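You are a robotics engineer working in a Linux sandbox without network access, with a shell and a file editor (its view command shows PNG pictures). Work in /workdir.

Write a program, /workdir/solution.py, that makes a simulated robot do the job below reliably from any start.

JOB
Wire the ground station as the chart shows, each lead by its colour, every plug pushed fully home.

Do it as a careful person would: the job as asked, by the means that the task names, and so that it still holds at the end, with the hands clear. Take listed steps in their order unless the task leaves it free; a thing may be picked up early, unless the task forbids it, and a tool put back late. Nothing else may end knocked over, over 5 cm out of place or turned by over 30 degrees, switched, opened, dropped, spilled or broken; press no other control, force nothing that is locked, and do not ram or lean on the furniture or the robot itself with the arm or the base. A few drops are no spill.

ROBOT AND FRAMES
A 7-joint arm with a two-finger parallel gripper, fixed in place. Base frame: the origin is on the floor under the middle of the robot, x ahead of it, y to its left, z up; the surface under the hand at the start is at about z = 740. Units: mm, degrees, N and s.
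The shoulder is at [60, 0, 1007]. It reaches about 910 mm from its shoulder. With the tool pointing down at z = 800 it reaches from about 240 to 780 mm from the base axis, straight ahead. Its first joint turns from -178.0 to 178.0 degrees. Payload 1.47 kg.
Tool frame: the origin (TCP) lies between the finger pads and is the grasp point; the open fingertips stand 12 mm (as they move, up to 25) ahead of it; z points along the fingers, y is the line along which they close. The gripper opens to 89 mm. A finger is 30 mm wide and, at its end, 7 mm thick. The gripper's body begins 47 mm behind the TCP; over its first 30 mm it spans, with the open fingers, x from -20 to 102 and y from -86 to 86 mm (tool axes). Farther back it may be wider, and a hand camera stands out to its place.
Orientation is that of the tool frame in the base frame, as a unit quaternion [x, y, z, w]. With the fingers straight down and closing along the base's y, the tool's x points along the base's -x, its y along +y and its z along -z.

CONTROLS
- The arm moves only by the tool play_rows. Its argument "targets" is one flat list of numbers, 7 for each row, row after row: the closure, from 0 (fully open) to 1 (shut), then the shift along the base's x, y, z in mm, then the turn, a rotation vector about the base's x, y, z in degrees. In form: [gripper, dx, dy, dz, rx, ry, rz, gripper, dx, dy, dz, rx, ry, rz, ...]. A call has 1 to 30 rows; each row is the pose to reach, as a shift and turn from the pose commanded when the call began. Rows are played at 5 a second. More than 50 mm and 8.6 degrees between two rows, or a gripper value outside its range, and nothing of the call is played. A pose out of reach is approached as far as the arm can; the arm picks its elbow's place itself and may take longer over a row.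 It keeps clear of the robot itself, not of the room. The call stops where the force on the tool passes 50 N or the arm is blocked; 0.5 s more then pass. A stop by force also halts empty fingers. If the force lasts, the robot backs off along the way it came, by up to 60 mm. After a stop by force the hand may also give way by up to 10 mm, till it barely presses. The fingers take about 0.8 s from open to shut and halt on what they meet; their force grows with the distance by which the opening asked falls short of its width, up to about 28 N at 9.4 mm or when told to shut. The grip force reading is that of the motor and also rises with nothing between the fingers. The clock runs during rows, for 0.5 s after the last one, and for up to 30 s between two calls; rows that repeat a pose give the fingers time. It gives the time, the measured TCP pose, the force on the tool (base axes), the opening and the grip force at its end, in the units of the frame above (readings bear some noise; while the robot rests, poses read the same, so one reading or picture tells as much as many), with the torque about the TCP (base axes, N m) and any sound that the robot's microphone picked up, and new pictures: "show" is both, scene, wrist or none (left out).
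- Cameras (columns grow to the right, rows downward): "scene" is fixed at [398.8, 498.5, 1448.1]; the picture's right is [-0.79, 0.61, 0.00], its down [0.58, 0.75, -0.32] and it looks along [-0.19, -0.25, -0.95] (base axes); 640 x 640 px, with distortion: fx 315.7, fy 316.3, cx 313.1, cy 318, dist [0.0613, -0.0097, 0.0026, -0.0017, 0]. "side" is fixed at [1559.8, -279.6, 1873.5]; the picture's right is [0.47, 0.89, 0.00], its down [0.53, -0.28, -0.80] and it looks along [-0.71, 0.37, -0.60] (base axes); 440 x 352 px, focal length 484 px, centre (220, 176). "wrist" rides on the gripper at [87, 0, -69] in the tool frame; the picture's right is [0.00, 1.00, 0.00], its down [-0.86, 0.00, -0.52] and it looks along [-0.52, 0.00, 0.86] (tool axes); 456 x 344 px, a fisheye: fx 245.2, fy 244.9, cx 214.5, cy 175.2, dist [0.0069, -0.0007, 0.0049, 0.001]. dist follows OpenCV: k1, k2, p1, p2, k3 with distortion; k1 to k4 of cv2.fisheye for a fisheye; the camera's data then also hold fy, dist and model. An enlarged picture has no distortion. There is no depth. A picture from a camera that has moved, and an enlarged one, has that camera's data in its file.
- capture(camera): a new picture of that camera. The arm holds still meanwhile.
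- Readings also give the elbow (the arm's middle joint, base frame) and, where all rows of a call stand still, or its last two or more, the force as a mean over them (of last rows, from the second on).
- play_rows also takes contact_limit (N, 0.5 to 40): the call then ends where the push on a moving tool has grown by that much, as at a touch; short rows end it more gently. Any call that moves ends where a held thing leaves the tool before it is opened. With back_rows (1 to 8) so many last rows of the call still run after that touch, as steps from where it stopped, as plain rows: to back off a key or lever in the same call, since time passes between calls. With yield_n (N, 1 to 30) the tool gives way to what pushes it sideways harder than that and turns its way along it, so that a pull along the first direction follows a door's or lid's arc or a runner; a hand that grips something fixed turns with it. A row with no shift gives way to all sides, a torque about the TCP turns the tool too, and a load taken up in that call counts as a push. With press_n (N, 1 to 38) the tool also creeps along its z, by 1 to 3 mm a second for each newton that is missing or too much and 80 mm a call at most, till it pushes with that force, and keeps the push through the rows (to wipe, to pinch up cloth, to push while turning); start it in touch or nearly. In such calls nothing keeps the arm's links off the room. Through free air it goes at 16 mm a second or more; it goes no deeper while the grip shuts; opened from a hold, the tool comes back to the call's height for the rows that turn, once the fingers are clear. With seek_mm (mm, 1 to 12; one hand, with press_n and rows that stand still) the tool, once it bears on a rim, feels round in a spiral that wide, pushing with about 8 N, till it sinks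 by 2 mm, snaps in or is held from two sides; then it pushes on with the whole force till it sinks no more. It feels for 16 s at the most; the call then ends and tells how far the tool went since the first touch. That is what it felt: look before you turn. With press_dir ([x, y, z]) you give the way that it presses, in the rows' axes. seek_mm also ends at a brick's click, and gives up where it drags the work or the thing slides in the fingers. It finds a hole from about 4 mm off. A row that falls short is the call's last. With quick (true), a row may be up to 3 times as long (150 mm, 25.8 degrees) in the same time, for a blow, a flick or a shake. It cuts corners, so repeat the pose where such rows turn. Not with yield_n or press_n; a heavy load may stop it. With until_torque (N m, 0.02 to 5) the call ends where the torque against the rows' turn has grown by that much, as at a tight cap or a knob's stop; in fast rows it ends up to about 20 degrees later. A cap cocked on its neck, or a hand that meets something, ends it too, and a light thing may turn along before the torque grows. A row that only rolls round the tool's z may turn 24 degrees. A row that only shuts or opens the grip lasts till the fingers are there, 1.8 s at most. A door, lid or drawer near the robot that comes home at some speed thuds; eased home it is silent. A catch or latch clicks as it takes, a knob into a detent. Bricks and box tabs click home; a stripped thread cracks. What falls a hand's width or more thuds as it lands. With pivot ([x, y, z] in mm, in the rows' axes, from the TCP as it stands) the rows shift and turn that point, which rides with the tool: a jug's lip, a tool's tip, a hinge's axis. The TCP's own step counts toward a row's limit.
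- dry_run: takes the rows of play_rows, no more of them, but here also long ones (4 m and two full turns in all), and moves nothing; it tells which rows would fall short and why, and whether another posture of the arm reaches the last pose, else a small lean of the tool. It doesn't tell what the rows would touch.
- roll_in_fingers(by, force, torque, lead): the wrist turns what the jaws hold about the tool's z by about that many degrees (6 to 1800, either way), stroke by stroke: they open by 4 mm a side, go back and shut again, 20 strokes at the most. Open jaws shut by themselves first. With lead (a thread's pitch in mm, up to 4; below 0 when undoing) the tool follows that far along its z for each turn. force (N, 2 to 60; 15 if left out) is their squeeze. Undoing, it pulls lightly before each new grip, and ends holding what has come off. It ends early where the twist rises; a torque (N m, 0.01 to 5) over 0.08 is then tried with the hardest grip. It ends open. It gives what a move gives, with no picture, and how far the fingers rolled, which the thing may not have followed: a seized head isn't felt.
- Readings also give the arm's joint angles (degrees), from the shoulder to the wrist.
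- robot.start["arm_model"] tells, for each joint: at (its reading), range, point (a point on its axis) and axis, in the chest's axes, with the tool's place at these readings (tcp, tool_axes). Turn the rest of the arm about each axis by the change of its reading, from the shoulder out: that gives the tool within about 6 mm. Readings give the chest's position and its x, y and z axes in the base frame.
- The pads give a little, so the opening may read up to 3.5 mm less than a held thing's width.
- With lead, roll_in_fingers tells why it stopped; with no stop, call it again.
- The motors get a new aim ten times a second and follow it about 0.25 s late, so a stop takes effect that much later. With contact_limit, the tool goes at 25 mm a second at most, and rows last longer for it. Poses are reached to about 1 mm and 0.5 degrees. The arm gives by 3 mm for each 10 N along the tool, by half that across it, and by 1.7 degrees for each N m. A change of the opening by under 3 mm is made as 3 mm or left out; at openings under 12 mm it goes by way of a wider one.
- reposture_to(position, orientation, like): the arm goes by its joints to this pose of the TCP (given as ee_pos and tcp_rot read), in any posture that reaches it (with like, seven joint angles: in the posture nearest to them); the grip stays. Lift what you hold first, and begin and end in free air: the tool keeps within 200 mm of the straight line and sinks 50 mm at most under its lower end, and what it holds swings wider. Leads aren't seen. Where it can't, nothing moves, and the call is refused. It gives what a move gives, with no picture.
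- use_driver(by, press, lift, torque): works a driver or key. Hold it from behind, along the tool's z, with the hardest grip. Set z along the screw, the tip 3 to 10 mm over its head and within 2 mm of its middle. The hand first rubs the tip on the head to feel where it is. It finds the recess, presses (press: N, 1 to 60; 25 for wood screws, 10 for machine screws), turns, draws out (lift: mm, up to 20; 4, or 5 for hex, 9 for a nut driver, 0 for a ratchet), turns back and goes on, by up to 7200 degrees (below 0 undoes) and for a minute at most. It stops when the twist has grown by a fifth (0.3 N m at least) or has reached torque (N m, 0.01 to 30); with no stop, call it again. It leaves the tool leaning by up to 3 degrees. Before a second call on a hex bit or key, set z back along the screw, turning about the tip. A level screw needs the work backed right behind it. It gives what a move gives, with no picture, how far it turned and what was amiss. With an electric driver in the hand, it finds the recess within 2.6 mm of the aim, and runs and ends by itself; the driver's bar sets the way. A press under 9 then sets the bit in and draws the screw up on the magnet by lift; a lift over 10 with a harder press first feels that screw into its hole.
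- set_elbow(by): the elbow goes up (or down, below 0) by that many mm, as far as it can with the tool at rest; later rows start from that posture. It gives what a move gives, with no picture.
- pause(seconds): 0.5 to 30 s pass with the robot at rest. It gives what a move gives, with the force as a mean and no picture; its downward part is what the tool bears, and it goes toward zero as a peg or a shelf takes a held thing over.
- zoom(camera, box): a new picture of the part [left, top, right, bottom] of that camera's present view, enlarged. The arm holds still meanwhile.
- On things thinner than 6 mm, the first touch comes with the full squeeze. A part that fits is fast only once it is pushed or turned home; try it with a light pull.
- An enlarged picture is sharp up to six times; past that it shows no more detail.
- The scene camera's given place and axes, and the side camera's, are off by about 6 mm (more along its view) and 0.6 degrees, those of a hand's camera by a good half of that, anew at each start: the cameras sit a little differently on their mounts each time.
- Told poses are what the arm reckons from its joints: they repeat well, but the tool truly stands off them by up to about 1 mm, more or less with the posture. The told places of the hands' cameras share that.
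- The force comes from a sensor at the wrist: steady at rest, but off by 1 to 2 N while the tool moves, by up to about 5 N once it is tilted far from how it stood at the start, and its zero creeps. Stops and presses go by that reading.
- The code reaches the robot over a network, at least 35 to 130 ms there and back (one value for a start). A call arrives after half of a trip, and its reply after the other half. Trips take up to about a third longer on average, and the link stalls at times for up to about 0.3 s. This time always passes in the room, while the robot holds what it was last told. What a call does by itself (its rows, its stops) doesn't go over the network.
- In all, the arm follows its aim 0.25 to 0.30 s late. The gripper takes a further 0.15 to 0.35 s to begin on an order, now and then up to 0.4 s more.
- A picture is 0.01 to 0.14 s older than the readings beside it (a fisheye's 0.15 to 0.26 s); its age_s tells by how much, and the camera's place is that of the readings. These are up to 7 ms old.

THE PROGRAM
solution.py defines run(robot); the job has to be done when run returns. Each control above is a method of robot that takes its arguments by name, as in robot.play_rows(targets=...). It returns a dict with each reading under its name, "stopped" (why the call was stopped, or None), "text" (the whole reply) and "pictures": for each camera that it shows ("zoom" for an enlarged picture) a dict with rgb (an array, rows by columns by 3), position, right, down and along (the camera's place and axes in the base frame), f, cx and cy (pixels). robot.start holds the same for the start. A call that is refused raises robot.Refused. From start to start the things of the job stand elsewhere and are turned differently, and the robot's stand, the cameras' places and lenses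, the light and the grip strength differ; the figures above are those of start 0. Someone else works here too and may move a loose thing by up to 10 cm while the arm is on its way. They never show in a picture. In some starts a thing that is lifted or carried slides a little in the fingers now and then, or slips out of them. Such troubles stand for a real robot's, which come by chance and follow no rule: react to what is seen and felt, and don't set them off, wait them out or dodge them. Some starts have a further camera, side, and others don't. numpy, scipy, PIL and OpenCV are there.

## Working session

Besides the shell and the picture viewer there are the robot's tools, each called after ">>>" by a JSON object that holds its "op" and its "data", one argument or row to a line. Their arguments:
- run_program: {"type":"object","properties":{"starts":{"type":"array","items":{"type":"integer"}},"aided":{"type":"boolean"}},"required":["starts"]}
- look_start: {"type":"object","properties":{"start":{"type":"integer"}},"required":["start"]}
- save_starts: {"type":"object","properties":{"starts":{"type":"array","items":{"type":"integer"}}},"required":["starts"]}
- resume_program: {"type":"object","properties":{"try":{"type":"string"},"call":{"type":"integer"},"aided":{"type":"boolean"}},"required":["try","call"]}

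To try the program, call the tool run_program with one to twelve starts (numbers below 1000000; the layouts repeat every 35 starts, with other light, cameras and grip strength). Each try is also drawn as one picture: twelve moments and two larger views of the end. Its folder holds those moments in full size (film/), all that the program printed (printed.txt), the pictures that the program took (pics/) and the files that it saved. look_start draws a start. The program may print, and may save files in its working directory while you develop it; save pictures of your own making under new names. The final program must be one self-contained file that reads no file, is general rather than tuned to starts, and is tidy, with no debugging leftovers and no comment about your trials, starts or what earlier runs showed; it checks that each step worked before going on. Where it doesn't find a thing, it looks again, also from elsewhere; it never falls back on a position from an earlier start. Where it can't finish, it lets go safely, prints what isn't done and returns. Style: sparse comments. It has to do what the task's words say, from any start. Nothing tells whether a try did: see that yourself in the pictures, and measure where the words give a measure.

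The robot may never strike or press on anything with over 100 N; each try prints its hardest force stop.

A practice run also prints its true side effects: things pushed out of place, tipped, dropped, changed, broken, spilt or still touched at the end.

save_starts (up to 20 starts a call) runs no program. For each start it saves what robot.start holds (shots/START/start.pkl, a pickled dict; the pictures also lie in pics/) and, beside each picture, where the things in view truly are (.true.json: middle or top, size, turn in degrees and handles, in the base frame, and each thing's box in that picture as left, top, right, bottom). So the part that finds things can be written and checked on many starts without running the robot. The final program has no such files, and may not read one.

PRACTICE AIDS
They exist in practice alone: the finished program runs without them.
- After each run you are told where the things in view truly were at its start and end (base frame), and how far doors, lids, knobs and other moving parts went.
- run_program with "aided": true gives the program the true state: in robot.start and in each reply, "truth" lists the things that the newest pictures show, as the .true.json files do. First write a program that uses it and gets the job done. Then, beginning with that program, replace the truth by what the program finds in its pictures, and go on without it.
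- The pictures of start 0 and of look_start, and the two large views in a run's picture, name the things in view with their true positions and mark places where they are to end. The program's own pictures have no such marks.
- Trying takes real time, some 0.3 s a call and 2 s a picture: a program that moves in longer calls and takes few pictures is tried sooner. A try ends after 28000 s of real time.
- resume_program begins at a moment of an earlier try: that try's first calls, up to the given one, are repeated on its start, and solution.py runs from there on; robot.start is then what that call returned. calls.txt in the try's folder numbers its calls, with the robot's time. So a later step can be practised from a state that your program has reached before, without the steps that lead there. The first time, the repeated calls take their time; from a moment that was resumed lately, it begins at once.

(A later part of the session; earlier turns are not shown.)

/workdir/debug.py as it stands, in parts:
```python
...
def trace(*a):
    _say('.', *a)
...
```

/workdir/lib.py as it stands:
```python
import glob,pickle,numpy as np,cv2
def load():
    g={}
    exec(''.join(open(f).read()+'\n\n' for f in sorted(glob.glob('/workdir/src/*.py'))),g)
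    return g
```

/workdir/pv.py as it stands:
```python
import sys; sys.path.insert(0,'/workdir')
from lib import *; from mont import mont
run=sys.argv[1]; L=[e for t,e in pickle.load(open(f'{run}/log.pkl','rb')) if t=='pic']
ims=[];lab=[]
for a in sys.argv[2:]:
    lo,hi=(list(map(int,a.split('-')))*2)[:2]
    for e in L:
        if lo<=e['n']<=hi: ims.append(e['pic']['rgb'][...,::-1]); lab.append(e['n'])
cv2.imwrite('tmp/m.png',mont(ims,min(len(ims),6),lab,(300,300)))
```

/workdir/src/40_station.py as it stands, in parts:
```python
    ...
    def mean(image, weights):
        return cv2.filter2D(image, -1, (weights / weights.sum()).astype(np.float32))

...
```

View /workdir/tmp/m.png

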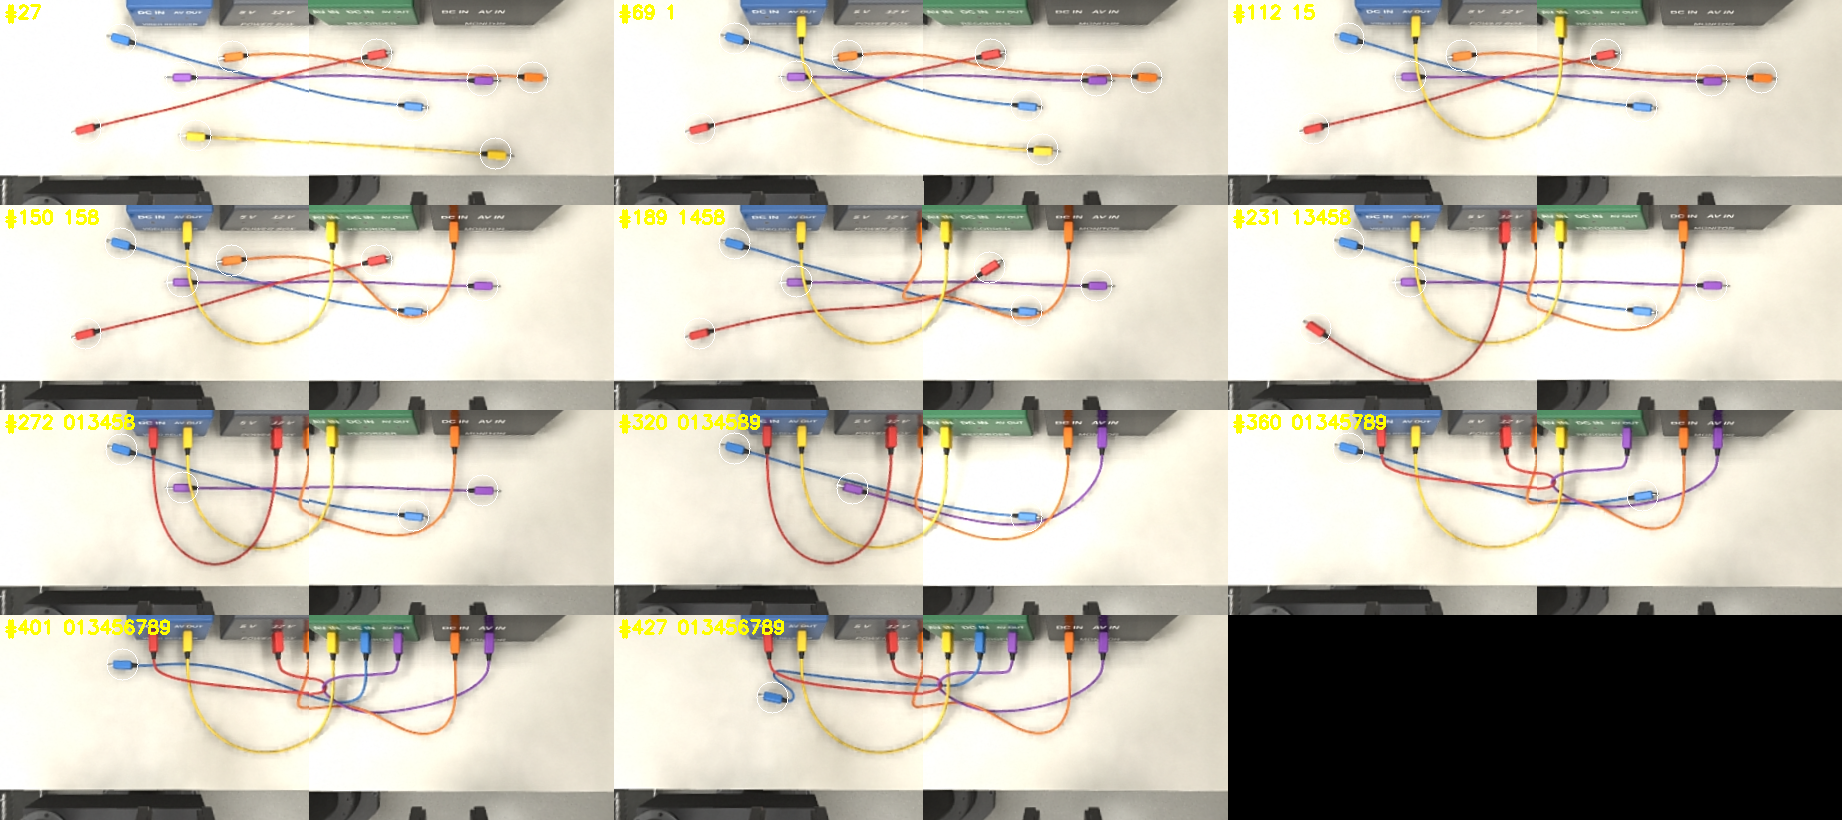

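```bash
cd /workdir && python3 pv.py runs/017_start12 150-200 && cp tmp/m.png tmp/m1.png && python3 pv.py runs/017_start13 150-180 227-235 347-375 && cp tmp/m.png tmp/m2.png && python3 pv.py runs/016_start9 148-220 && python3 -c "
import cv2,numpy as np
L=[cv2.imread('tmp/m%s.png'%k) for k in ('1','2','')];w=max(a.shape[1] for a in L)
cv2.imwrite('tmp/m.png',np.vstack([cv2.copyMakeBorder(x,0,0,0,w-x.shape[1],0) for x in L]))"
```

```text
(no output)
```

View /workdir/tmp/m.png

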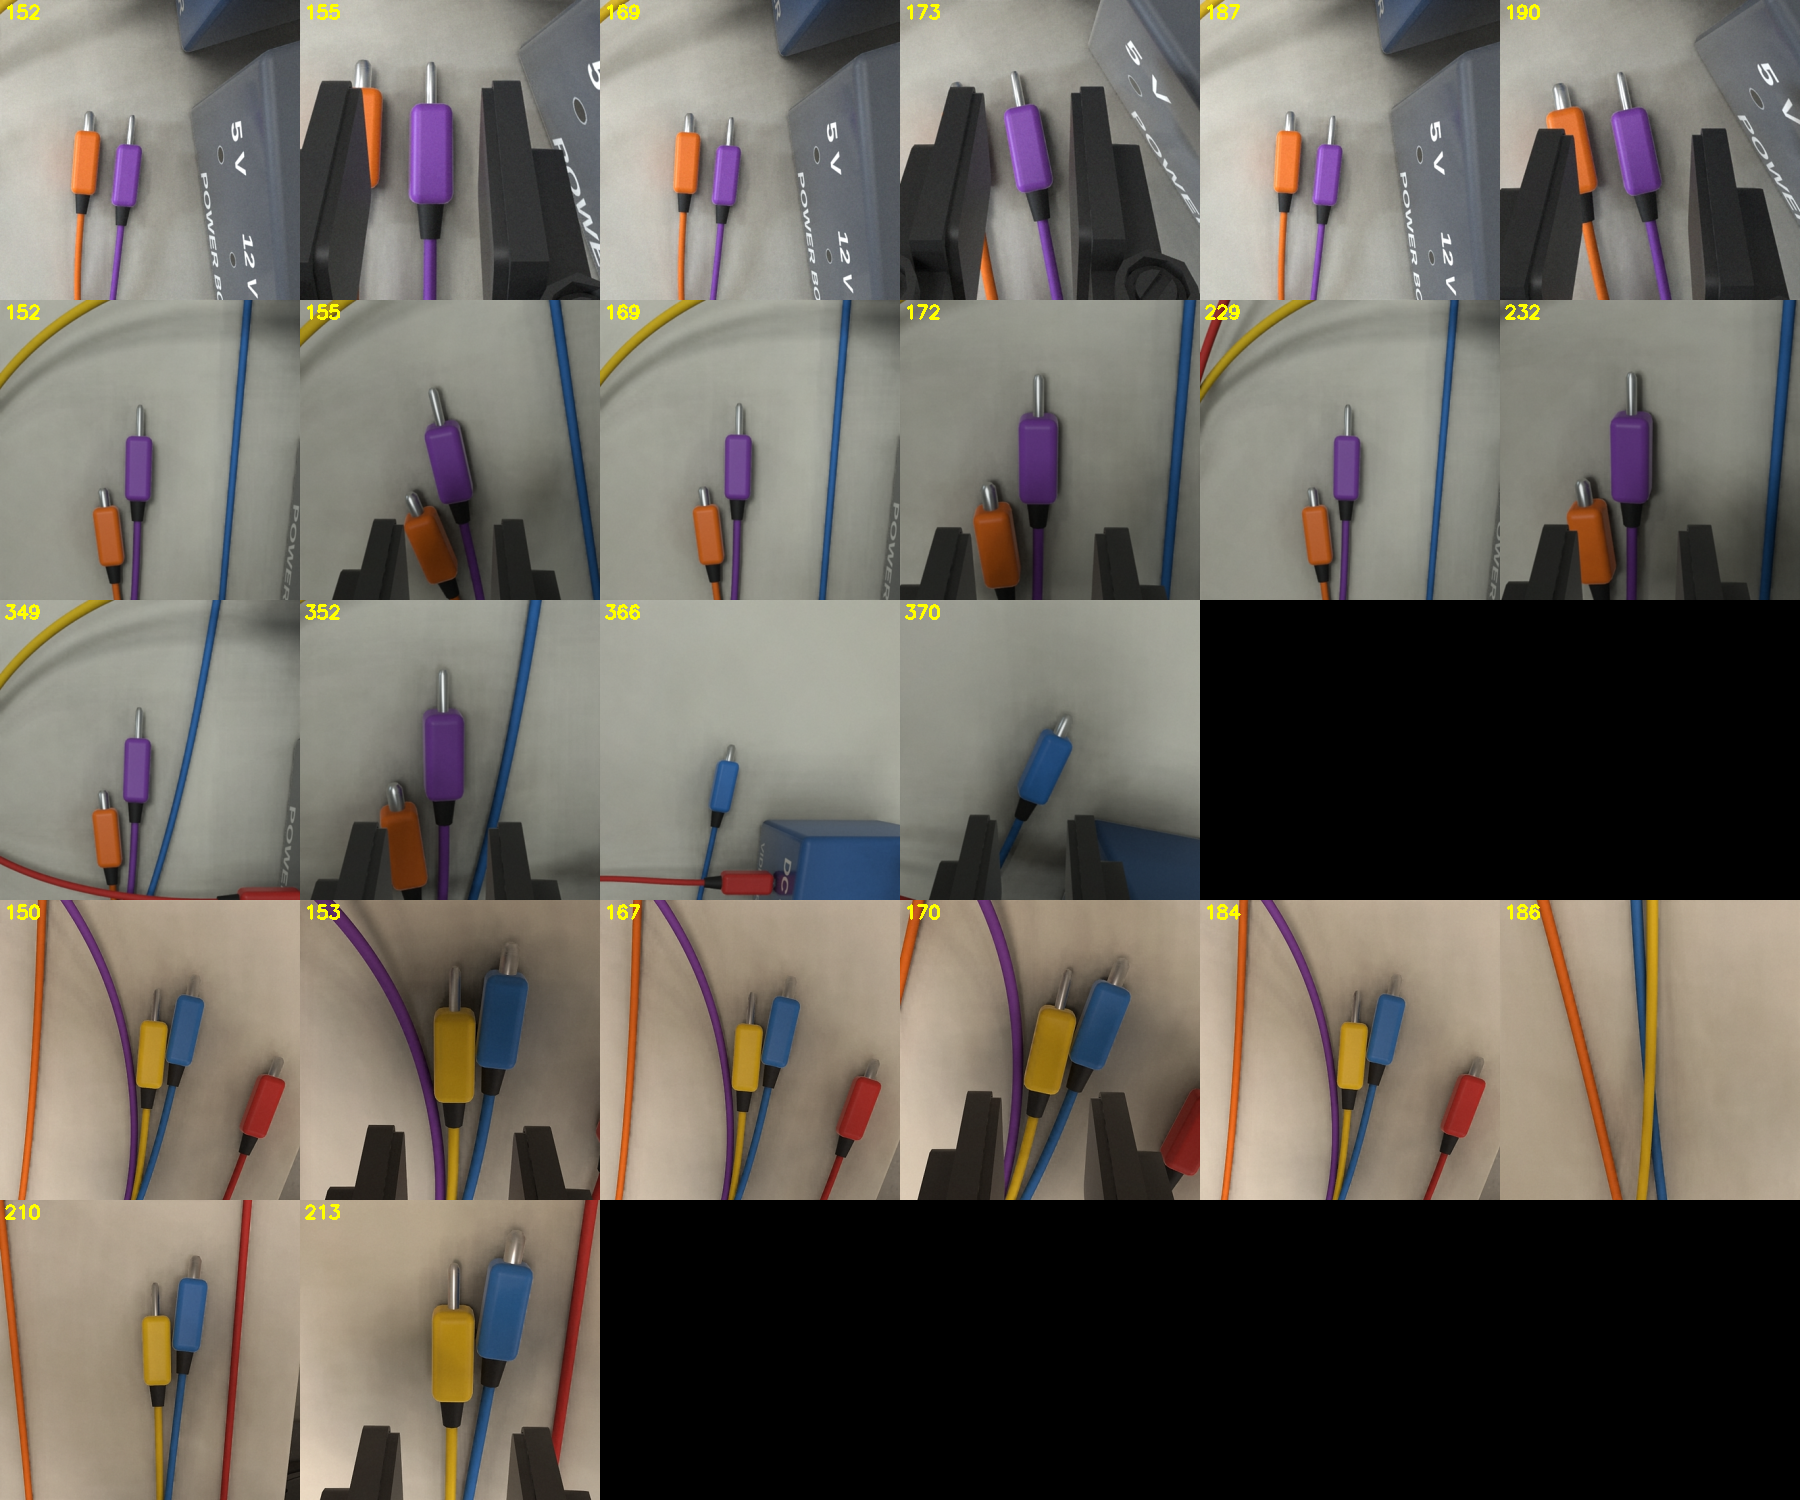

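```bash
cd /workdir && python3 ortho.py runs/017_start10 && cp tmp/m.png tmp/m1.png && python3 pv.py runs/017_start10 505-512 530-540 595-600 615-620 && python3 -c "
import cv2,numpy as np
L=[cv2.imread('tmp/m%s.png'%k) for k in ('1','')];w=max(a.shape[1] for a in L)
cv2.imwrite('tmp/m.png',np.vstack([cv2.copyMakeBorder(x,0,0,0,w-x.shape[1],0) for x in L]))"
```

```text
19
```

View /workdir/tmp/m.png

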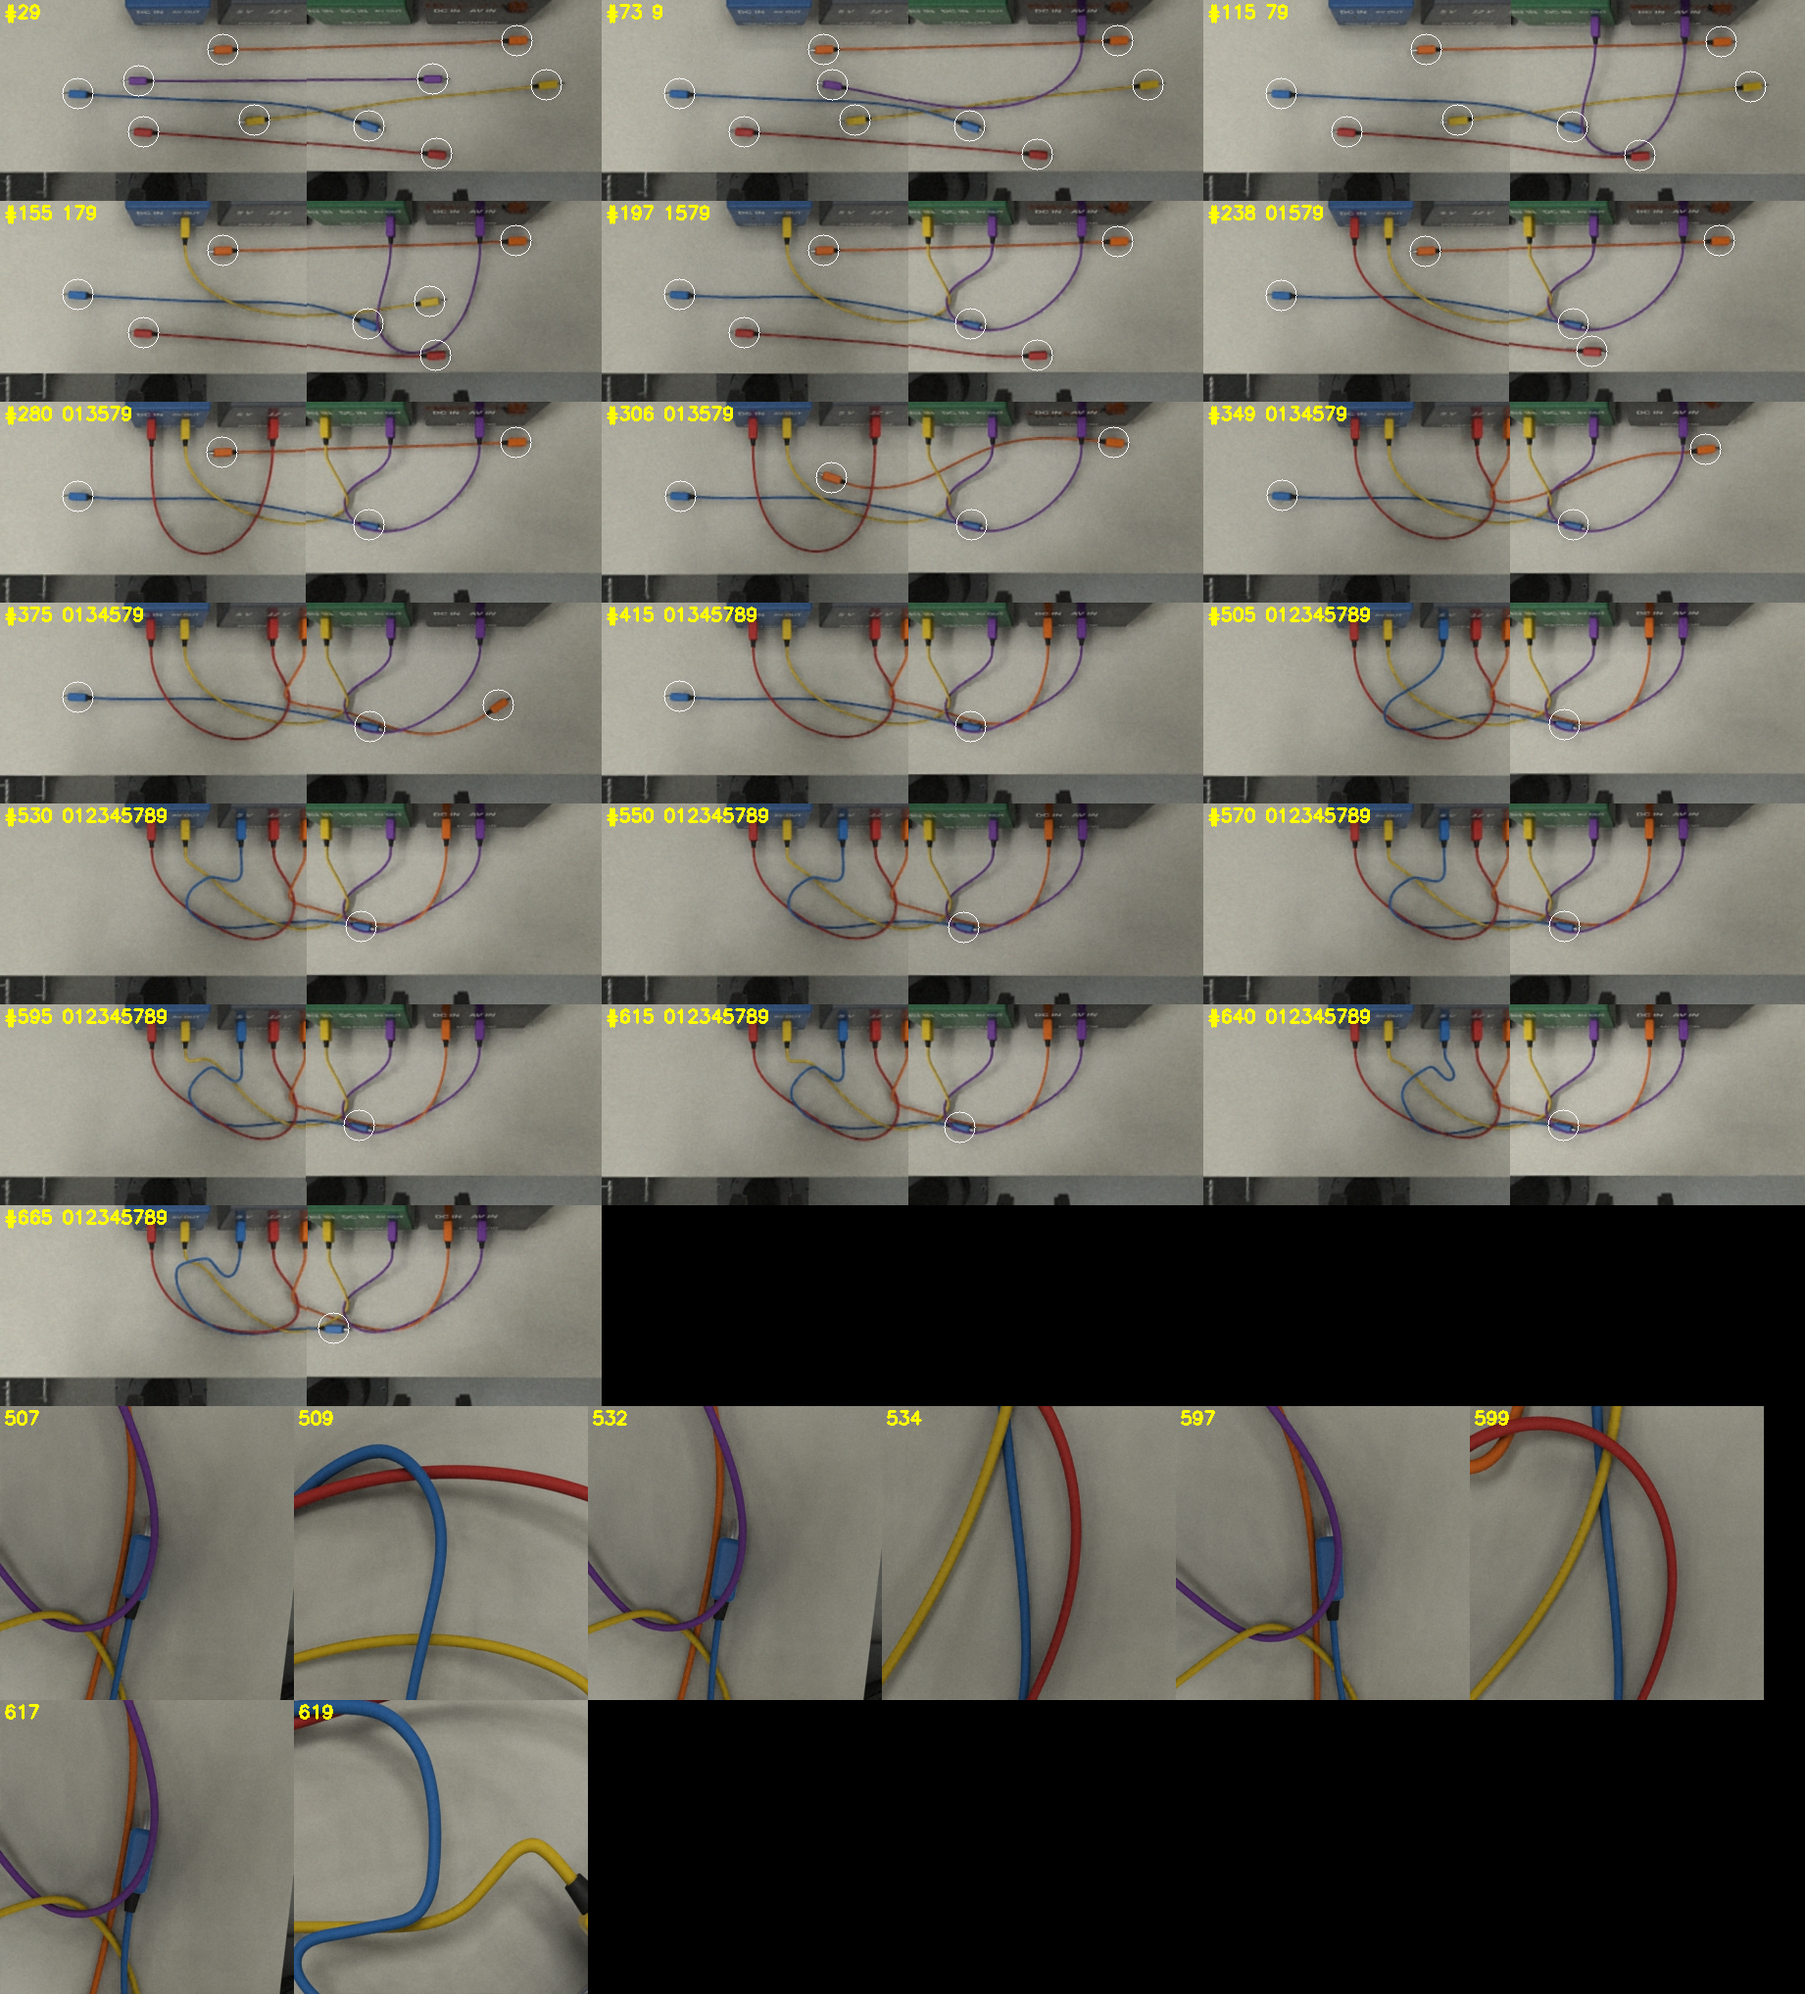

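```bash
cd /workdir && grep -h -B6 -A4 "carry stopped" runs/01[67]*/trace.txt | cut -c1-220; grep -h "HEARD" runs/01[5-7]*/trace.txt | cut -d' ' -f4- | sort | uniq -c; grep -h "^   #.*rows" runs/01[5-7]*/trace.txt | sed 's/.*\] //' | sed 's/row [0-9]*//' | sort | uniq -c | sort -rn | head
```

```text
. opening 12.8
   #282 516s rows [ 92.6 -70.1  73.9] [0.3, -0.6, -0.7] 12.8 [ -66   18   15  121    4   48 -134]  
   #283 pic
. hold [ 0.2 -0.5 -0.8] [-0.2  0.1  0.1 -0. ] raw [0.3 0.7 0.6 0.3]
   #285 518s rows [ 92.4 -70.2 113.2] [0.5, -0.3, -0.5] 12.8 [ -66   14   15  120    5   54 -134]  
   #286 523s rows [186.8 -65.7 108.2] [1.6, 2.0, -1.2] 13.2 [-63  21   5 111  12  46 -85] stopped in row 10: touch 
. carry stopped stopped in row 10: the force on the tool changed by as much as was asked; the commanded pose now lies on the row's line, as far along as the tool got [ 1.6  2.  -1.2]
. TROUBLE the purple lead got caught or slipped
   #287 527s rows [186.9 -66.5  38.5] [1.0, 0.7, 0.7] 12.8 [-63  29   5 113  14  37 -87] stopped in row 16: touch 
   #288 529s rows [187.9 -66.7  38.7] [0.49, -0.19, 0.07] 22.0 [-63  29   5 112  14  37 -87]  
   #289 530s rows [187.7 -66.3  62.8] [0.3, -0.4, -0.5] 22.0 [-63  26   5 112  13  40 -87]  
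--
. opening 13.9
   #411 637s rows [-221.3  -48.6   73.4] [0.0, 0.6, -0.5] 13.9 [  63    8   26  139   16   29 -116]  
   #412 pic
. hold [ 1.7 -1.   0.1] [-0.4  0.1  0.1  0. ] raw [1.6 2.2 2.1 2. ]
   #414 639s rows [-220.9  -49.6  112.5] [0.3, 0.6, -1.5] 13.6 [  62    2   27  138   18   36 -117]  
   #415 643s rows [-160.   -55.1  111.4] [-1.0, 1.0, -1.1] 13.6 [ 58   0  24 141  19  32 -88] stopped in row 7: touch 
. carry stopped stopped in row 7: the force on the tool changed by as much as was asked; the commanded pose now lies on the row's line, as far along as the tool got [-1.   1.  -1.1]
. TROUBLE the blue lead got caught or slipped
   #416 645s rows [-160.2  -54.9   72.7] [-0.5, -0.1, 1.5] 13.6 [ 58   6  24 143  18  24 -88] stopped in row 10: touch 
   #417 647s rows [-160.1  -54.9   72.8] [-0.07, 0.24, 0.29] 22.3 [ 58   6  24 143  18  24 -88]  
   #418 648s rows [-160.4  -55.5   97.3] [-0.2, 0.6, -0.3] 22.3 [ 58   2  25 142  19  29 -88]  
      1 thud
   5423  
    481 stopped in : touch 
    178  snap
      1 stopped in : the held thing left the tool 
      1  thud
```

```bash
cd /workdir && grep -A75 "survey #415" runs/017_start10/trace.txt | grep -v "rows" | cut -c1-160 | head -40;  grep -h "tried" runs/017_start10/trace.txt | sed -n 7,16p; grep -h "^. hold" runs/01[67]*/trace.txt | awk '{print}' | sed 's/\[ */[/g' | awk -F'[][]' '{print $2}' | awk '{ if ($1>2.5||$1<-2.5||$2>1.5||$2<-1.5||$3>6||$3<-6) print }' | tr '\n' ';'
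```

```text
. survey #415 [0, 1, 3, 4, 5, 7, 8, 9] 2
. option blue 6 [ 178. -164.] -92 4.5 ((10, 0, 0, 0, 0), 10.0)
. option blue 2 [-301. -115.] 87 8.3 ((10, 0, 0, 0, 0), 0.3)
. === next blue 2
   #416 685s rp [-228.2 -113.9  156.8] [ 84  -2  12 132  14  50 -92] dq 1  
   #417 pic
. close [-0.8 -0.1  0. ] ((10, 0, 0, 0, 0), 0.3, 'clutter', 0.0, 'bite', 181)
   #418 687s rp [-291.6 -115.    93. ] [ 64   8  42 135   7  36 -77] dq 1  
   #420 pic
. refine [-0.4 -0.3  0. ] 0.1
. touch 0.38
. opening 12.9
   #427 pic
. hold [ 0.4 -0.4 -0.5] [-0.1  0.   0.1 -0. ] raw [0.4 0.7 0.7 0.4]
   #432 pic
. hold [ 0.2 -0.6 -0.5] [-0.3  0.1  0.1  0. ] raw [0.2 0.7 0.6 0.4]
. push left 9.0 [ 0.1  1.7 -0.9] [-0.2 -9.  -0.8]
. push left 8.9 [-0.1 -1.9 -0.9] [-0.1 -8.9 -0.6]
. push left 8.7 [-0.7 -7.8  2.4] [-0.1 -8.7 -0.6]
. push left 7.6 [-0.7 -9.8  2. ] [-0.  -7.6 -0.4]
. tried 0 0 left 7.6 force 10 0 [-0.  -7.6 -0.4]
. push left 10.3 [ 0.1  1.2 -0.9] [ -0.  -10.3   0.6]
. push left 10.3 [-0.2 -2.9 -0.8] [ -0.  -10.3   0.4]
. push left 9.6 [-0.3 -5.   0.4] [-0.2 -9.6  0.4]
. push left 8.6 [-0.5 -7.5  1.8] [-0.2 -8.6  0.3]
. push left 7.5 [ -0.8 -10.7   3.2] [-0.  -7.5  0.7]
. tried 0 1.8 left 7.5 force 11 0 [-0.  -7.5  0.7]
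. push left 10.2 [-0.2 -2.1  1.9] [ -0.2 -10.2  -0.8]
. push left 9.8 [-0.4 -4.9  3.9] [-0.1 -9.8 -0.8]
. push left 8.9 [ 0.  -6.5  4.9] [-0.3 -8.9 -0.9]
. push left 8.6 [ 0.4 -9.5  5.2] [-0.4 -8.6 -0.7]
. tried 0 -1.8 left 8.6 force 11 0 [-0.4 -8.6 -0.7]
. push left 9.5 [-1.3  2.  -0.8] [ 0.2 -9.5 -0.5]
. push left 9.5 [-2.7 -1.4  0.2] [ 0.3 -9.5 -0.4]
. push left 9.3 [-2.1 -5.3  1.8] [ 0.3 -9.3 -0.3]
. push left 8.4 [-2.4 -8.7  3.3] [ 0.5 -8.4 -0.3]
. tried 0 0 left 1.4 force 21 1 [-0.  -1.4 -0.8]
. tried 0 0 left -0.4 force 14 1 [0.1 0.5 0.6]
. tried 0 0 left 7.6 force 10 0 [-0.  -7.6 -0.4]
. tried 0 1.8 left 7.5 force 11 0 [-0.  -7.5  0.7]
. tried 0 -1.8 left 8.6 force 11 0 [-0.4 -8.6 -0.7]
. tried 1.8 0 left 8.4 force 10 0 [ 0.5 -8.4 -0.3]
. tried -1.8 0 left 7.7 force 9 0 [-0.5 -7.7 -0.2]
. tried 0 3.6 left 1.8 force 23 1 [ 0.2 -1.8  0.9]
. tried 0 0 left 1.0 force 13 1 [-0.  -0.3 -0.3]
1.2 -0.1 -8.7;1.1  0.1 -8.6;2.8 -0.4 -2.5;2.9 -0.2 -2.4;0.8 -1.8  1.3;0.9 -1.6  1.1;1.1 -2.2  1.2;1.1 -1.9  1.5;4.1 -0.2  1.7;4.3 -0.2  1.6;2.6 -0.3 -0.2;
```

```bash
cd /workdir && sed -n '/#432 pic/,/#497/p' runs/017_start10/trace.txt | grep -v "^. push" | cut -c1-75 | head -70; grep -B12 -A6 "held thing left" runs/01[5-7]*/trace.txt | cut -c6-190
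```

```text
   #432 pic
. hold [ 0.2 -0.6 -0.5] [-0.3  0.1  0.1  0. ] raw [0.2 0.7 0.6 0.4]
   #433 716s rows [-47.3 -43.9  68.3] [0.0, -0.7, -0.9] 13.3 [ 55  17  23 1
   #434 718s rows [-48.1 -37.7  63.2] [-0.12, -0.57, -0.91] 13.3 [ 55  18  
   #435 720s rows [-48.2 -33.1  61.8] [0.0, 1.1, -1.8] 13.3 [ 56  19  22 12
   #436 721s rows [-48.1 -33.   62. ] [-0.2, -2.49, -1.8] 13.3 [ 56  20  22
   #437 722s rows [-48.1 -32.8  62. ] [-0.8, -8.39, 1.5] 12.9 [ 56  20  22 
   #438 724s rows [-48.  -31.7  62.2] [-0.86, -10.38, 1.08] 12.9 [ 56  20  
. tried 0 0 left 7.6 force 10 0 [-0.  -7.6 -0.4]
   #439 725s rows [-48.  -31.8  62. ] [-0.1, -3.2, -2.84] 12.9 [ 56  20  22
   #440 727s rows [-48.1 -31.8  61.9] [0.05, -0.67, -4.05] 12.9 [ 56  20  2
   #441 728s rows [-48.1 -31.9  61.8] [-0.17, -1.4, -1.67] 12.9 [ 56  20  2
   #442 730s rows [-48.3 -37.3  63.8] [-0.09, -0.5, -0.86] 12.9 [ 56  18  2
   #443 732s rows [-48.  -34.4  63.2] [0.0, 0.7, -1.8] 12.9 [ 56  19  22 12
   #444 733s rows [-48.  -34.4  63. ] [-0.3, -3.35, -1.67] 12.9 [ 56  19  2
   #445 734s rows [-48.2 -33.7  63. ] [-0.4, -5.46, -0.48] 12.9 [ 56  19  2
   #446 736s rows [-48.2 -32.7  62.9] [-0.59, -8.04, 0.89] 12.9 [ 56  19  2
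   #447 737s rows [-48.  -31.6  63.3] [-0.88, -11.19, 2.39] 12.9 [ 56  20  
. tried 0 1.8 left 7.5 force 11 0 [-0.  -7.5  0.7]
   #448 739s rows [-48.1 -31.7  63.2] [0.1, -2.27, -4.95] 12.9 [ 56  20  22
   #449 740s rows [-48.1 -31.8  63.2] [-0.26, -4.46, -3.87] 12.9 [ 56  20  
   #450 742s rows [-48.1 -31.9  62.9] [-0.01, -0.02, -3.5] 12.9 [ 56  19  2
   #451 743s rows [-48.3 -37.9  60.5] [-0.09, 0.21, -0.83] 12.9 [ 56  19  2
   #452 745s rows [-48.2 -34.3  61.8] [-0.3, -1.9, 1.1] 12.9 [ 56  19  22 1
   #453 746s rows [-48.1 -33.9  61.8] [-0.46, -4.71, 3.1] 12.9 [ 56  19  22
   #454 748s rows [-48.3 -33.   61.7] [-0.08, -6.34, 4.11] 12.9 [ 55  20  2
   #455 749s rows [-48.4 -32.7  61.9] [0.25, -9.25, 4.35] 12.9 [ 55  20  22
. tried 0 -1.8 left 8.6 force 11 0 [-0.4 -8.6 -0.7]
   #456 751s rows [-48.3 -32.7  62. ] [0.17, -2.67, -1.79] 12.9 [ 55  20  2
   #457 752s rows [-48.3 -32.7  61.9] [0.16, -0.68, -3.77] 12.9 [ 55  20  2
   #458 754s rows [-48.3 -32.8  61.8] [-0.18, -1.51, -1.58] 12.9 [ 55  20  
   #459 755s rows [-46.2 -37.4  62.8] [-0.35, -0.54, -0.98] 12.9 [ 55  19  
   #460 757s rows [-47.8 -33.6  62.1] [-1.6, 1.5, -1.8] 12.9 [ 56  19  22 1
   #461 758s rows [-47.7 -33.6  62.2] [-3.06, -1.94, -0.81] 12.9 [ 55  20  
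   #462 760s rows [-47.7 -33.4  62.3] [-2.47, -5.8, 0.84] 12.9 [ 56  20  22
   #463 761s rows [-47.5 -32.5  62.3] [-2.8, -9.25, 2.33] 13.3 [ 56  20  22
. tried 1.8 0 left 8.4 force 10 0 [ 0.5 -8.4 -0.3]
   #464 762s rows [-47.7 -32.6  62.3] [-1.09, -1.87, -4.4] 12.9 [ 56  20  2
   #465 764s rows [-47.7 -32.6  62.3] [-1.19, -4.3, -3.83] 12.9 [ 56  20  2
   #466 765s rows [-47.7 -32.7  62.1] [-1.05, -3.25, -3.1] 12.9 [ 56  20  2
   #467 767s rows [-47.8 -32.8  61.9] [-0.8, -0.17, -0.96] 12.9 [ 56  19  2
   #468 768s rows [-50.2 -38.7  61.7] [-0.33, -0.56, -1.0] 12.9 [ 55  19  2
   #469 770s rows [-50.2 -36.8  62.8] [-0.24, -0.54, -0.92] 12.9 [ 56  19  
   #470 771s rows [-48.4 -34.8  61.9] [2.5, 0.3, -1.6] 13.3 [ 56  19  22 12
   #471 772s rows [-48.5 -34.4  61.9] [2.33, -2.7, -0.21] 13.3 [ 56  19  22
   #472 774s rows [-48.5 -33.7  62.1] [2.23, -5.31, 1.28] 13.3 [ 56  19  22
   #473 775s rows [-48.5 -32.8  62.3] [2.11, -6.99, 1.02] 13.3 [ 56  20  22
   #474 777s rows [-48.5 -31.8  62.4] [1.91, -9.2, 2.1] 13.3 [ 56  20  22 1
. tried -1.8 0 left 7.7 force 9 0 [-0.5 -7.7 -0.2]
   #475 778s rows [-48.4 -31.9  62.3] [1.46, -3.13, -1.58] 13.3 [ 56  20  2
   #476 780s rows [-48.3 -31.9  62.3] [-0.54, -3.98, -3.07] 13.3 [ 56  20  
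   #477 781s rows [-48.2 -31.9  62.2] [-1.95, -1.22, -4.09] 12.9 [ 56  20  
   #478 783s rows [-48.3 -32.   62.1] [-1.35, 1.4, -2.78] 12.9 [ 56  20  22
   #479 784s rows [-48.1 -38.1  65.9] [-0.23, -0.7, -0.98] 12.9 [ 55  18  2
   #480 786s rows [-47.8 -37.2  66. ] [-0.17, -0.55, -0.95] 12.9 [ 55  18  
   #481 787s rows [-48.2 -35.6  65.4] [-0.1, -1.4, -1.0] 12.9 [ 55  19  23 
   #482 788s rows [-48.1 -35.6  65.7] [-0.4, -4.75, -1.07] 12.9 [ 55  19  2
   #483 790s rows [-47.8 -34.6  64. ] [-0.38, -6.95, -1.07] 12.9 [ 55  19  
   #484 791s rows [-47.9 -33.   63.2] [-0.86, -5.34, -2.5] 12.9 [ 55  20  2
   #485 793s rows [-47.8 -32.2  63.5] [-1.04, -8.97, -1.16] 12.9 [ 55  20  
   #486 794s rows [-47.9 -31.3  63.5] [-1.4, -11.77, 0.06] 12.9 [ 55  20  2
   #487 796s rows [-48.  -30.2  63.6] [-0.78, -16.19, 2.23] 12.9 [ 55  20  
   #488 797s rows [-47.8 -27.4  63.6] [-0.9, -17.11, 2.09] 12.9 [ 56  21  2
   #489 799s rows [-47.8 -25.9  63.4] [-0.98, -19.83, 3.18] 12.9 [ 56  21  
   #490 800s rows [-47.8 -25.9  63.5] [-1.14, -23.26, 4.89] 12.9 [ 56  21  
. tried 0 3.6 left 1.8 force 23 1 [ 0.2 -1.8  0.9]
   #491 802s rows [-48.  -26.1  63.2] [0.86, -3.62, -8.36] 12.9 [ 56  21  2
   #492 803s rows [-47.9 -26.2  63.1] [-0.14, -3.72, -6.11] 12.9 [ 56  20  
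   #493 804s rows [-47.9 -26.3  63. ] [-0.39, -3.99, -3.83] 12.9 [ 56  20  
   #494 806s rows [-47.9 -26.4  62.9] [-0.27, -1.59, -4.48] 12.9 [ 55  20  
017_start16/trace.txt-. === next purple 9
017_start16/trace.txt-   #278 438s rp [311.7 -94.4 156.3] [ 52  24 -12 100   1  48  26] dq 0  
017_start16/trace.txt-   #279 pic
017_start16/trace.txt-. close [ 1. -1.  0.] ((0, 26, 0, 0, 0), 6.8, 'clutter', 0.0, 'bite', 138)
017_start16/trace.txt-. tug plan None
017_start16/trace.txt-   #280 441s rp [379.2 -72.8  89.2] [28 40  6 90 28 40 12] dq 0  
017_start16/trace.txt-   #282 pic
017_start16/trace.txt-. refine [ 0.4 -0.8  0. ] -0.2
017_start16/trace.txt-   #283 442s rows [379.6 -65.7  75.1] [-0.3, -0.2, -0.6] 22.1 [28 42  7 89 28 39 13]  
017_start16/trace.txt-   #284 444s rows [379.7 -52.8  47.3] [-0.3, -0.2, -0.5] 22.1 [30 46  7 86 28 36 13]  
017_start16/trace.txt-   #285 447s rows [380.3 -44.1  29.8] [-0.6, -0.2, -0.1] 22.1 [30 49  7 84 28 36 13] stopped in row 12: touch 
017_start16/trace.txt-. touch -0.66
017_start16/trace.txt:   #286 448s rows [382.  -43.7  33.6] [-2.55, -1.88, 6.5] 0.0 [30 49  7 84 28 36 13] stopped in row 5: the held thing left the tool 
017_start16/trace.txt-. opening 0.0
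017_start16/trace.txt-. TROUBLE the fingers didn't shut on what they were to take
017_start16/trace.txt-   #287 458s rows [381.4 -43.4 249.5] [-0.5, 0.2, -0.5] 20.1 [31 34  4 73 22 60 26]  
017_start16/trace.txt-   #288 461s rp [ 290.1 -185.6  270.9] [ 32   5  -3 106  15  62 -67] dq 2  
017_start16/trace.txt-   #289 pic
017_start16/trace.txt-   #290 pic
```

```bash
cd /workdir && for f in runs/01[67]*/trace.txt; do awk -v f=$f '/=== next/{c=$4" "$5} /^. push/{ if (!n++) first=$4} /^. tried/{ if ($9==0 || p) print substr(f,6,11), c, "first", first, $0; p=($9==0); n=0}' $f; done | cut -c1-120
```

```text
016_start22 purple 9 first 13.4 . tried 0 0 left 13.2 force 11 0 [  0.3 -13.2   0.9]
016_start22 purple 9 first 11.1 . tried 0 1.8 left -0.1 force 24 1 [0.5 0.9 0.7]
016_start22 blue 6 first 9.1 . tried 0 0 left 7.9 force 10 0 [-0.7 -7.9 -1.3]
016_start22 blue 6 first 8.5 . tried 0 1.8 left 1.4 force 31 1 [-0.3 -1.3  0.5]
016_start5/ yellow 1 first 12.5 . tried 0 0 left 12.6 force 12 0 [  0.2 -12.6   0.4]
016_start5/ yellow 1 first 10.4 . tried 0 1.8 left -0.5 force 17 1 [0.7 0.5 1.1]
017_start10 blue 2 first 9.0 . tried 0 0 left 7.6 force 10 0 [-0.  -7.6 -0.4]
017_start10 blue 2 first 10.3 . tried 0 1.8 left 7.5 force 11 0 [-0.  -7.5  0.7]
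017_start10 blue 2 first 10.2 . tried 0 -1.8 left 8.6 force 11 0 [-0.4 -8.6 -0.7]
017_start10 blue 2 first 9.5 . tried 1.8 0 left 8.4 force 10 0 [ 0.5 -8.4 -0.3]
017_start10 blue 2 first 10.7 . tried -1.8 0 left 7.7 force 9 0 [-0.5 -7.7 -0.2]
017_start10 blue 2 first 11.5 . tried 0 3.6 left 1.8 force 23 1 [ 0.2 -1.8  0.9]
017_start11 purple 9 first 12.1 . tried 0 0 left 11.8 force 12 0 [  1.4 -11.8  -0.6]
017_start11 purple 9 first 9.1 . tried 0 1.8 left -2.1 force 18 1 [ 0.3  2.7 -0.5]
017_start13 blue 6 first 9.4 . tried 0 0 left 8.1 force 10 0 [-0.  -8.1  0.1]
017_start13 blue 6 first 9.2 . tried 0 1.8 left 7.9 force 9 0 [ 0.3 -7.9  1.5]
017_start13 blue 6 first 10.6 . tried 0 -1.8 left 10.5 force 10 0 [  0.2 -10.5  -1.4]
017_start13 blue 6 first 9.0 . tried 1.8 0 left 0.9 force 18 1 [ 1.1 -0.8 -0.6]
017_start14 purple 9 first 12.4 . tried 0 0 left 12.1 force 10 0 [  0.2 -12.1   0.3]
017_start14 purple 9 first 10.1 . tried 0 1.8 left -0.2 force 12 1 [0.2 0.3 1.3]
017_start16 purple 9 first 12.5 . tried 0 0 left 12.7 force 10 0 [  0.4 -12.7   0.6]
017_start16 purple 9 first 12.2 . tried 0 1.8 left -3.1 force 27 1 [ 0.2  3.2 -0.6]
```

```bash
cd /workdir && cat > tmp/t20.py <<'E'
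import glob,re,numpy as np,collections
D=collections.defaultdict(list)
for f in glob.glob('runs/01[67]*/trace.txt'):
    pushes=[]
    for l in open(f):
        if l.startswith('. close'):
            m=re.search(r"\(\((\d+),",l); tilt=int(m.group(1)) if m else None
        if l.startswith('. === next'): s=int(l.split()[-1]); pushes=[]
        if l.startswith('. push'):
            v=[float(x) for x in re.findall(r'-?\d+\.\d*',l)]; pushes.append(v)
        if l.startswith('. tried'):
            if l.split()[8]=='1':
                pin=14 if s in(1,5,7,9) else 10
                mid=[v for v in pushes if pin-8<v[0]<pin-2]
                if mid: v=mid[0]; D[tilt,pin].append((v[4],v[6],v[1],v[3],float(l.split()[3])))
            pushes=[]
for k in sorted(D): a=np.array(D[k]); print(k,len(a),a.mean(0).round(2),a.std(0).round(2))
E
python3 tmp/t20.py
```

```text
(10, 10) 42 [ 0.08 -0.41 -0.26  0.34  0.13] [0.33 0.42 0.78 1.37 0.61]
(10, 14) 33 [ 0.05 -0.34 -0.22 -0.16  0.  ] [0.36 0.41 0.64 1.13 0.  ]
(19, 10) 1 [-0.1 -0.6 -0.7  1.5  0. ] [0. 0. 0. 0. 0.]
(19, 14) 1 [ 0.2  0.3 -1.3  0.8  0. ] [0. 0. 0. 0. 0.]
(28, 10) 14 [ 0.37 -0.38  0.14  1.09  0.  ] [0.53 0.38 0.97 1.36 0.  ]
(37, 10) 2 [0.05 0.05 0.85 1.25 0.  ] [0.05 0.05 0.05 0.35 0.  ]
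(37, 14) 1 [ 0.5 -0.4 -0.7  0.4  0. ] [0. 0. 0. 0. 0.]
(47, 10) 13 [ 0.04  0.55 -0.59  0.92  0.  ] [0.48 0.35 1.14 0.96 0.  ]
(47, 14) 13 [ 0.01  0.9  -0.41  0.34  0.69] [0.53 0.83 1.12 0.92 0.88]
```

```bash
cd /workdir && grep -B8 -A3 "thud" runs/01[5-7]*/trace.txt | cut -c6-170 | head -30; python3 ortho.py runs/017_start16 3 15 && cp tmp/m.png tmp/m1.png && python3 pv.py runs/017_start16 277-285 334-345 356-362 && python3 -c "
import cv2,numpy as np
L=[cv2.imread('tmp/m%s.png'%k) for k in ('1','')];w=max(a.shape[1] for a in L)
cv2.imwrite('tmp/m.png',np.vstack([cv2.copyMakeBorder(x,0,0,0,w-x.shape[1],0) for x in L]))"
```

```text
015_start4/trace.txt-   #332 543s rows [ 234.6 -107.4  115.8] [0.9, 0.6, 0.0] 12.9 [-37  -1 -18 141  26  32 -78]  
015_start4/trace.txt-   #333 545s rows [ 235.1 -107.    63.8] [0.8, -0.1, 0.2] 12.9 [-37   8 -17 141  38  26 -88]  
015_start4/trace.txt-. lay down at [234.7 -95.    6.5]
015_start4/trace.txt-   #334 548s rows [ 235.7 -107.6   31.5] [0.9, 0.0, 0.7] 12.9 [-39  13 -14 140  47  23 -95]  
015_start4/trace.txt-   #335 549s rows [ 235.6 -107.6   31.5] [0.75, -0.35, 0.48] 22.1 [-39  13 -14 140  47  23 -95]  
015_start4/trace.txt-   #336 551s rows [ 235.2 -107.6   55.4] [0.8, -0.7, -0.2] 22.1 [-38   9 -16 141  40  25 -90]  
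015_start4/trace.txt-   #337 558s rows [ 234.  -107.3  210.7] [1.3, 1.3, -1.4] 22.3 [-38 -12 -18 135  14  48 -66] stopped in row 9: touch 
015_start4/trace.txt-. CAUGHT [ 234.  -107.3  210.7] [ 0.5  2.  -1.2]
015_start4/trace.txt:   #338 565s rows [ 236.4 -107.9   55.3] [0.7, -0.6, 0.2] 22.1 [-37   9 -18 141  40  26 -90]  thud
015_start4/trace.txt:. HEARD 338 thud
015_start4/trace.txt-   #339 567s rows [202.2 -99.3  55.4] [0.6, -1.0, 0.1] 22.1 [-34   6 -16 146  40  22 -86]  
015_start4/trace.txt-   #340 576s rows [202.4 -99.5 250.3] [0.8, -0.9, -0.1] 22.1 [-37 -19 -16 135  11  53 -58]  
015_start4/trace.txt-   #341 578s rp [ 289.8 -184.8  269.5] [-49 -11 -20 123  11  62 -74] dq 2  
13
```

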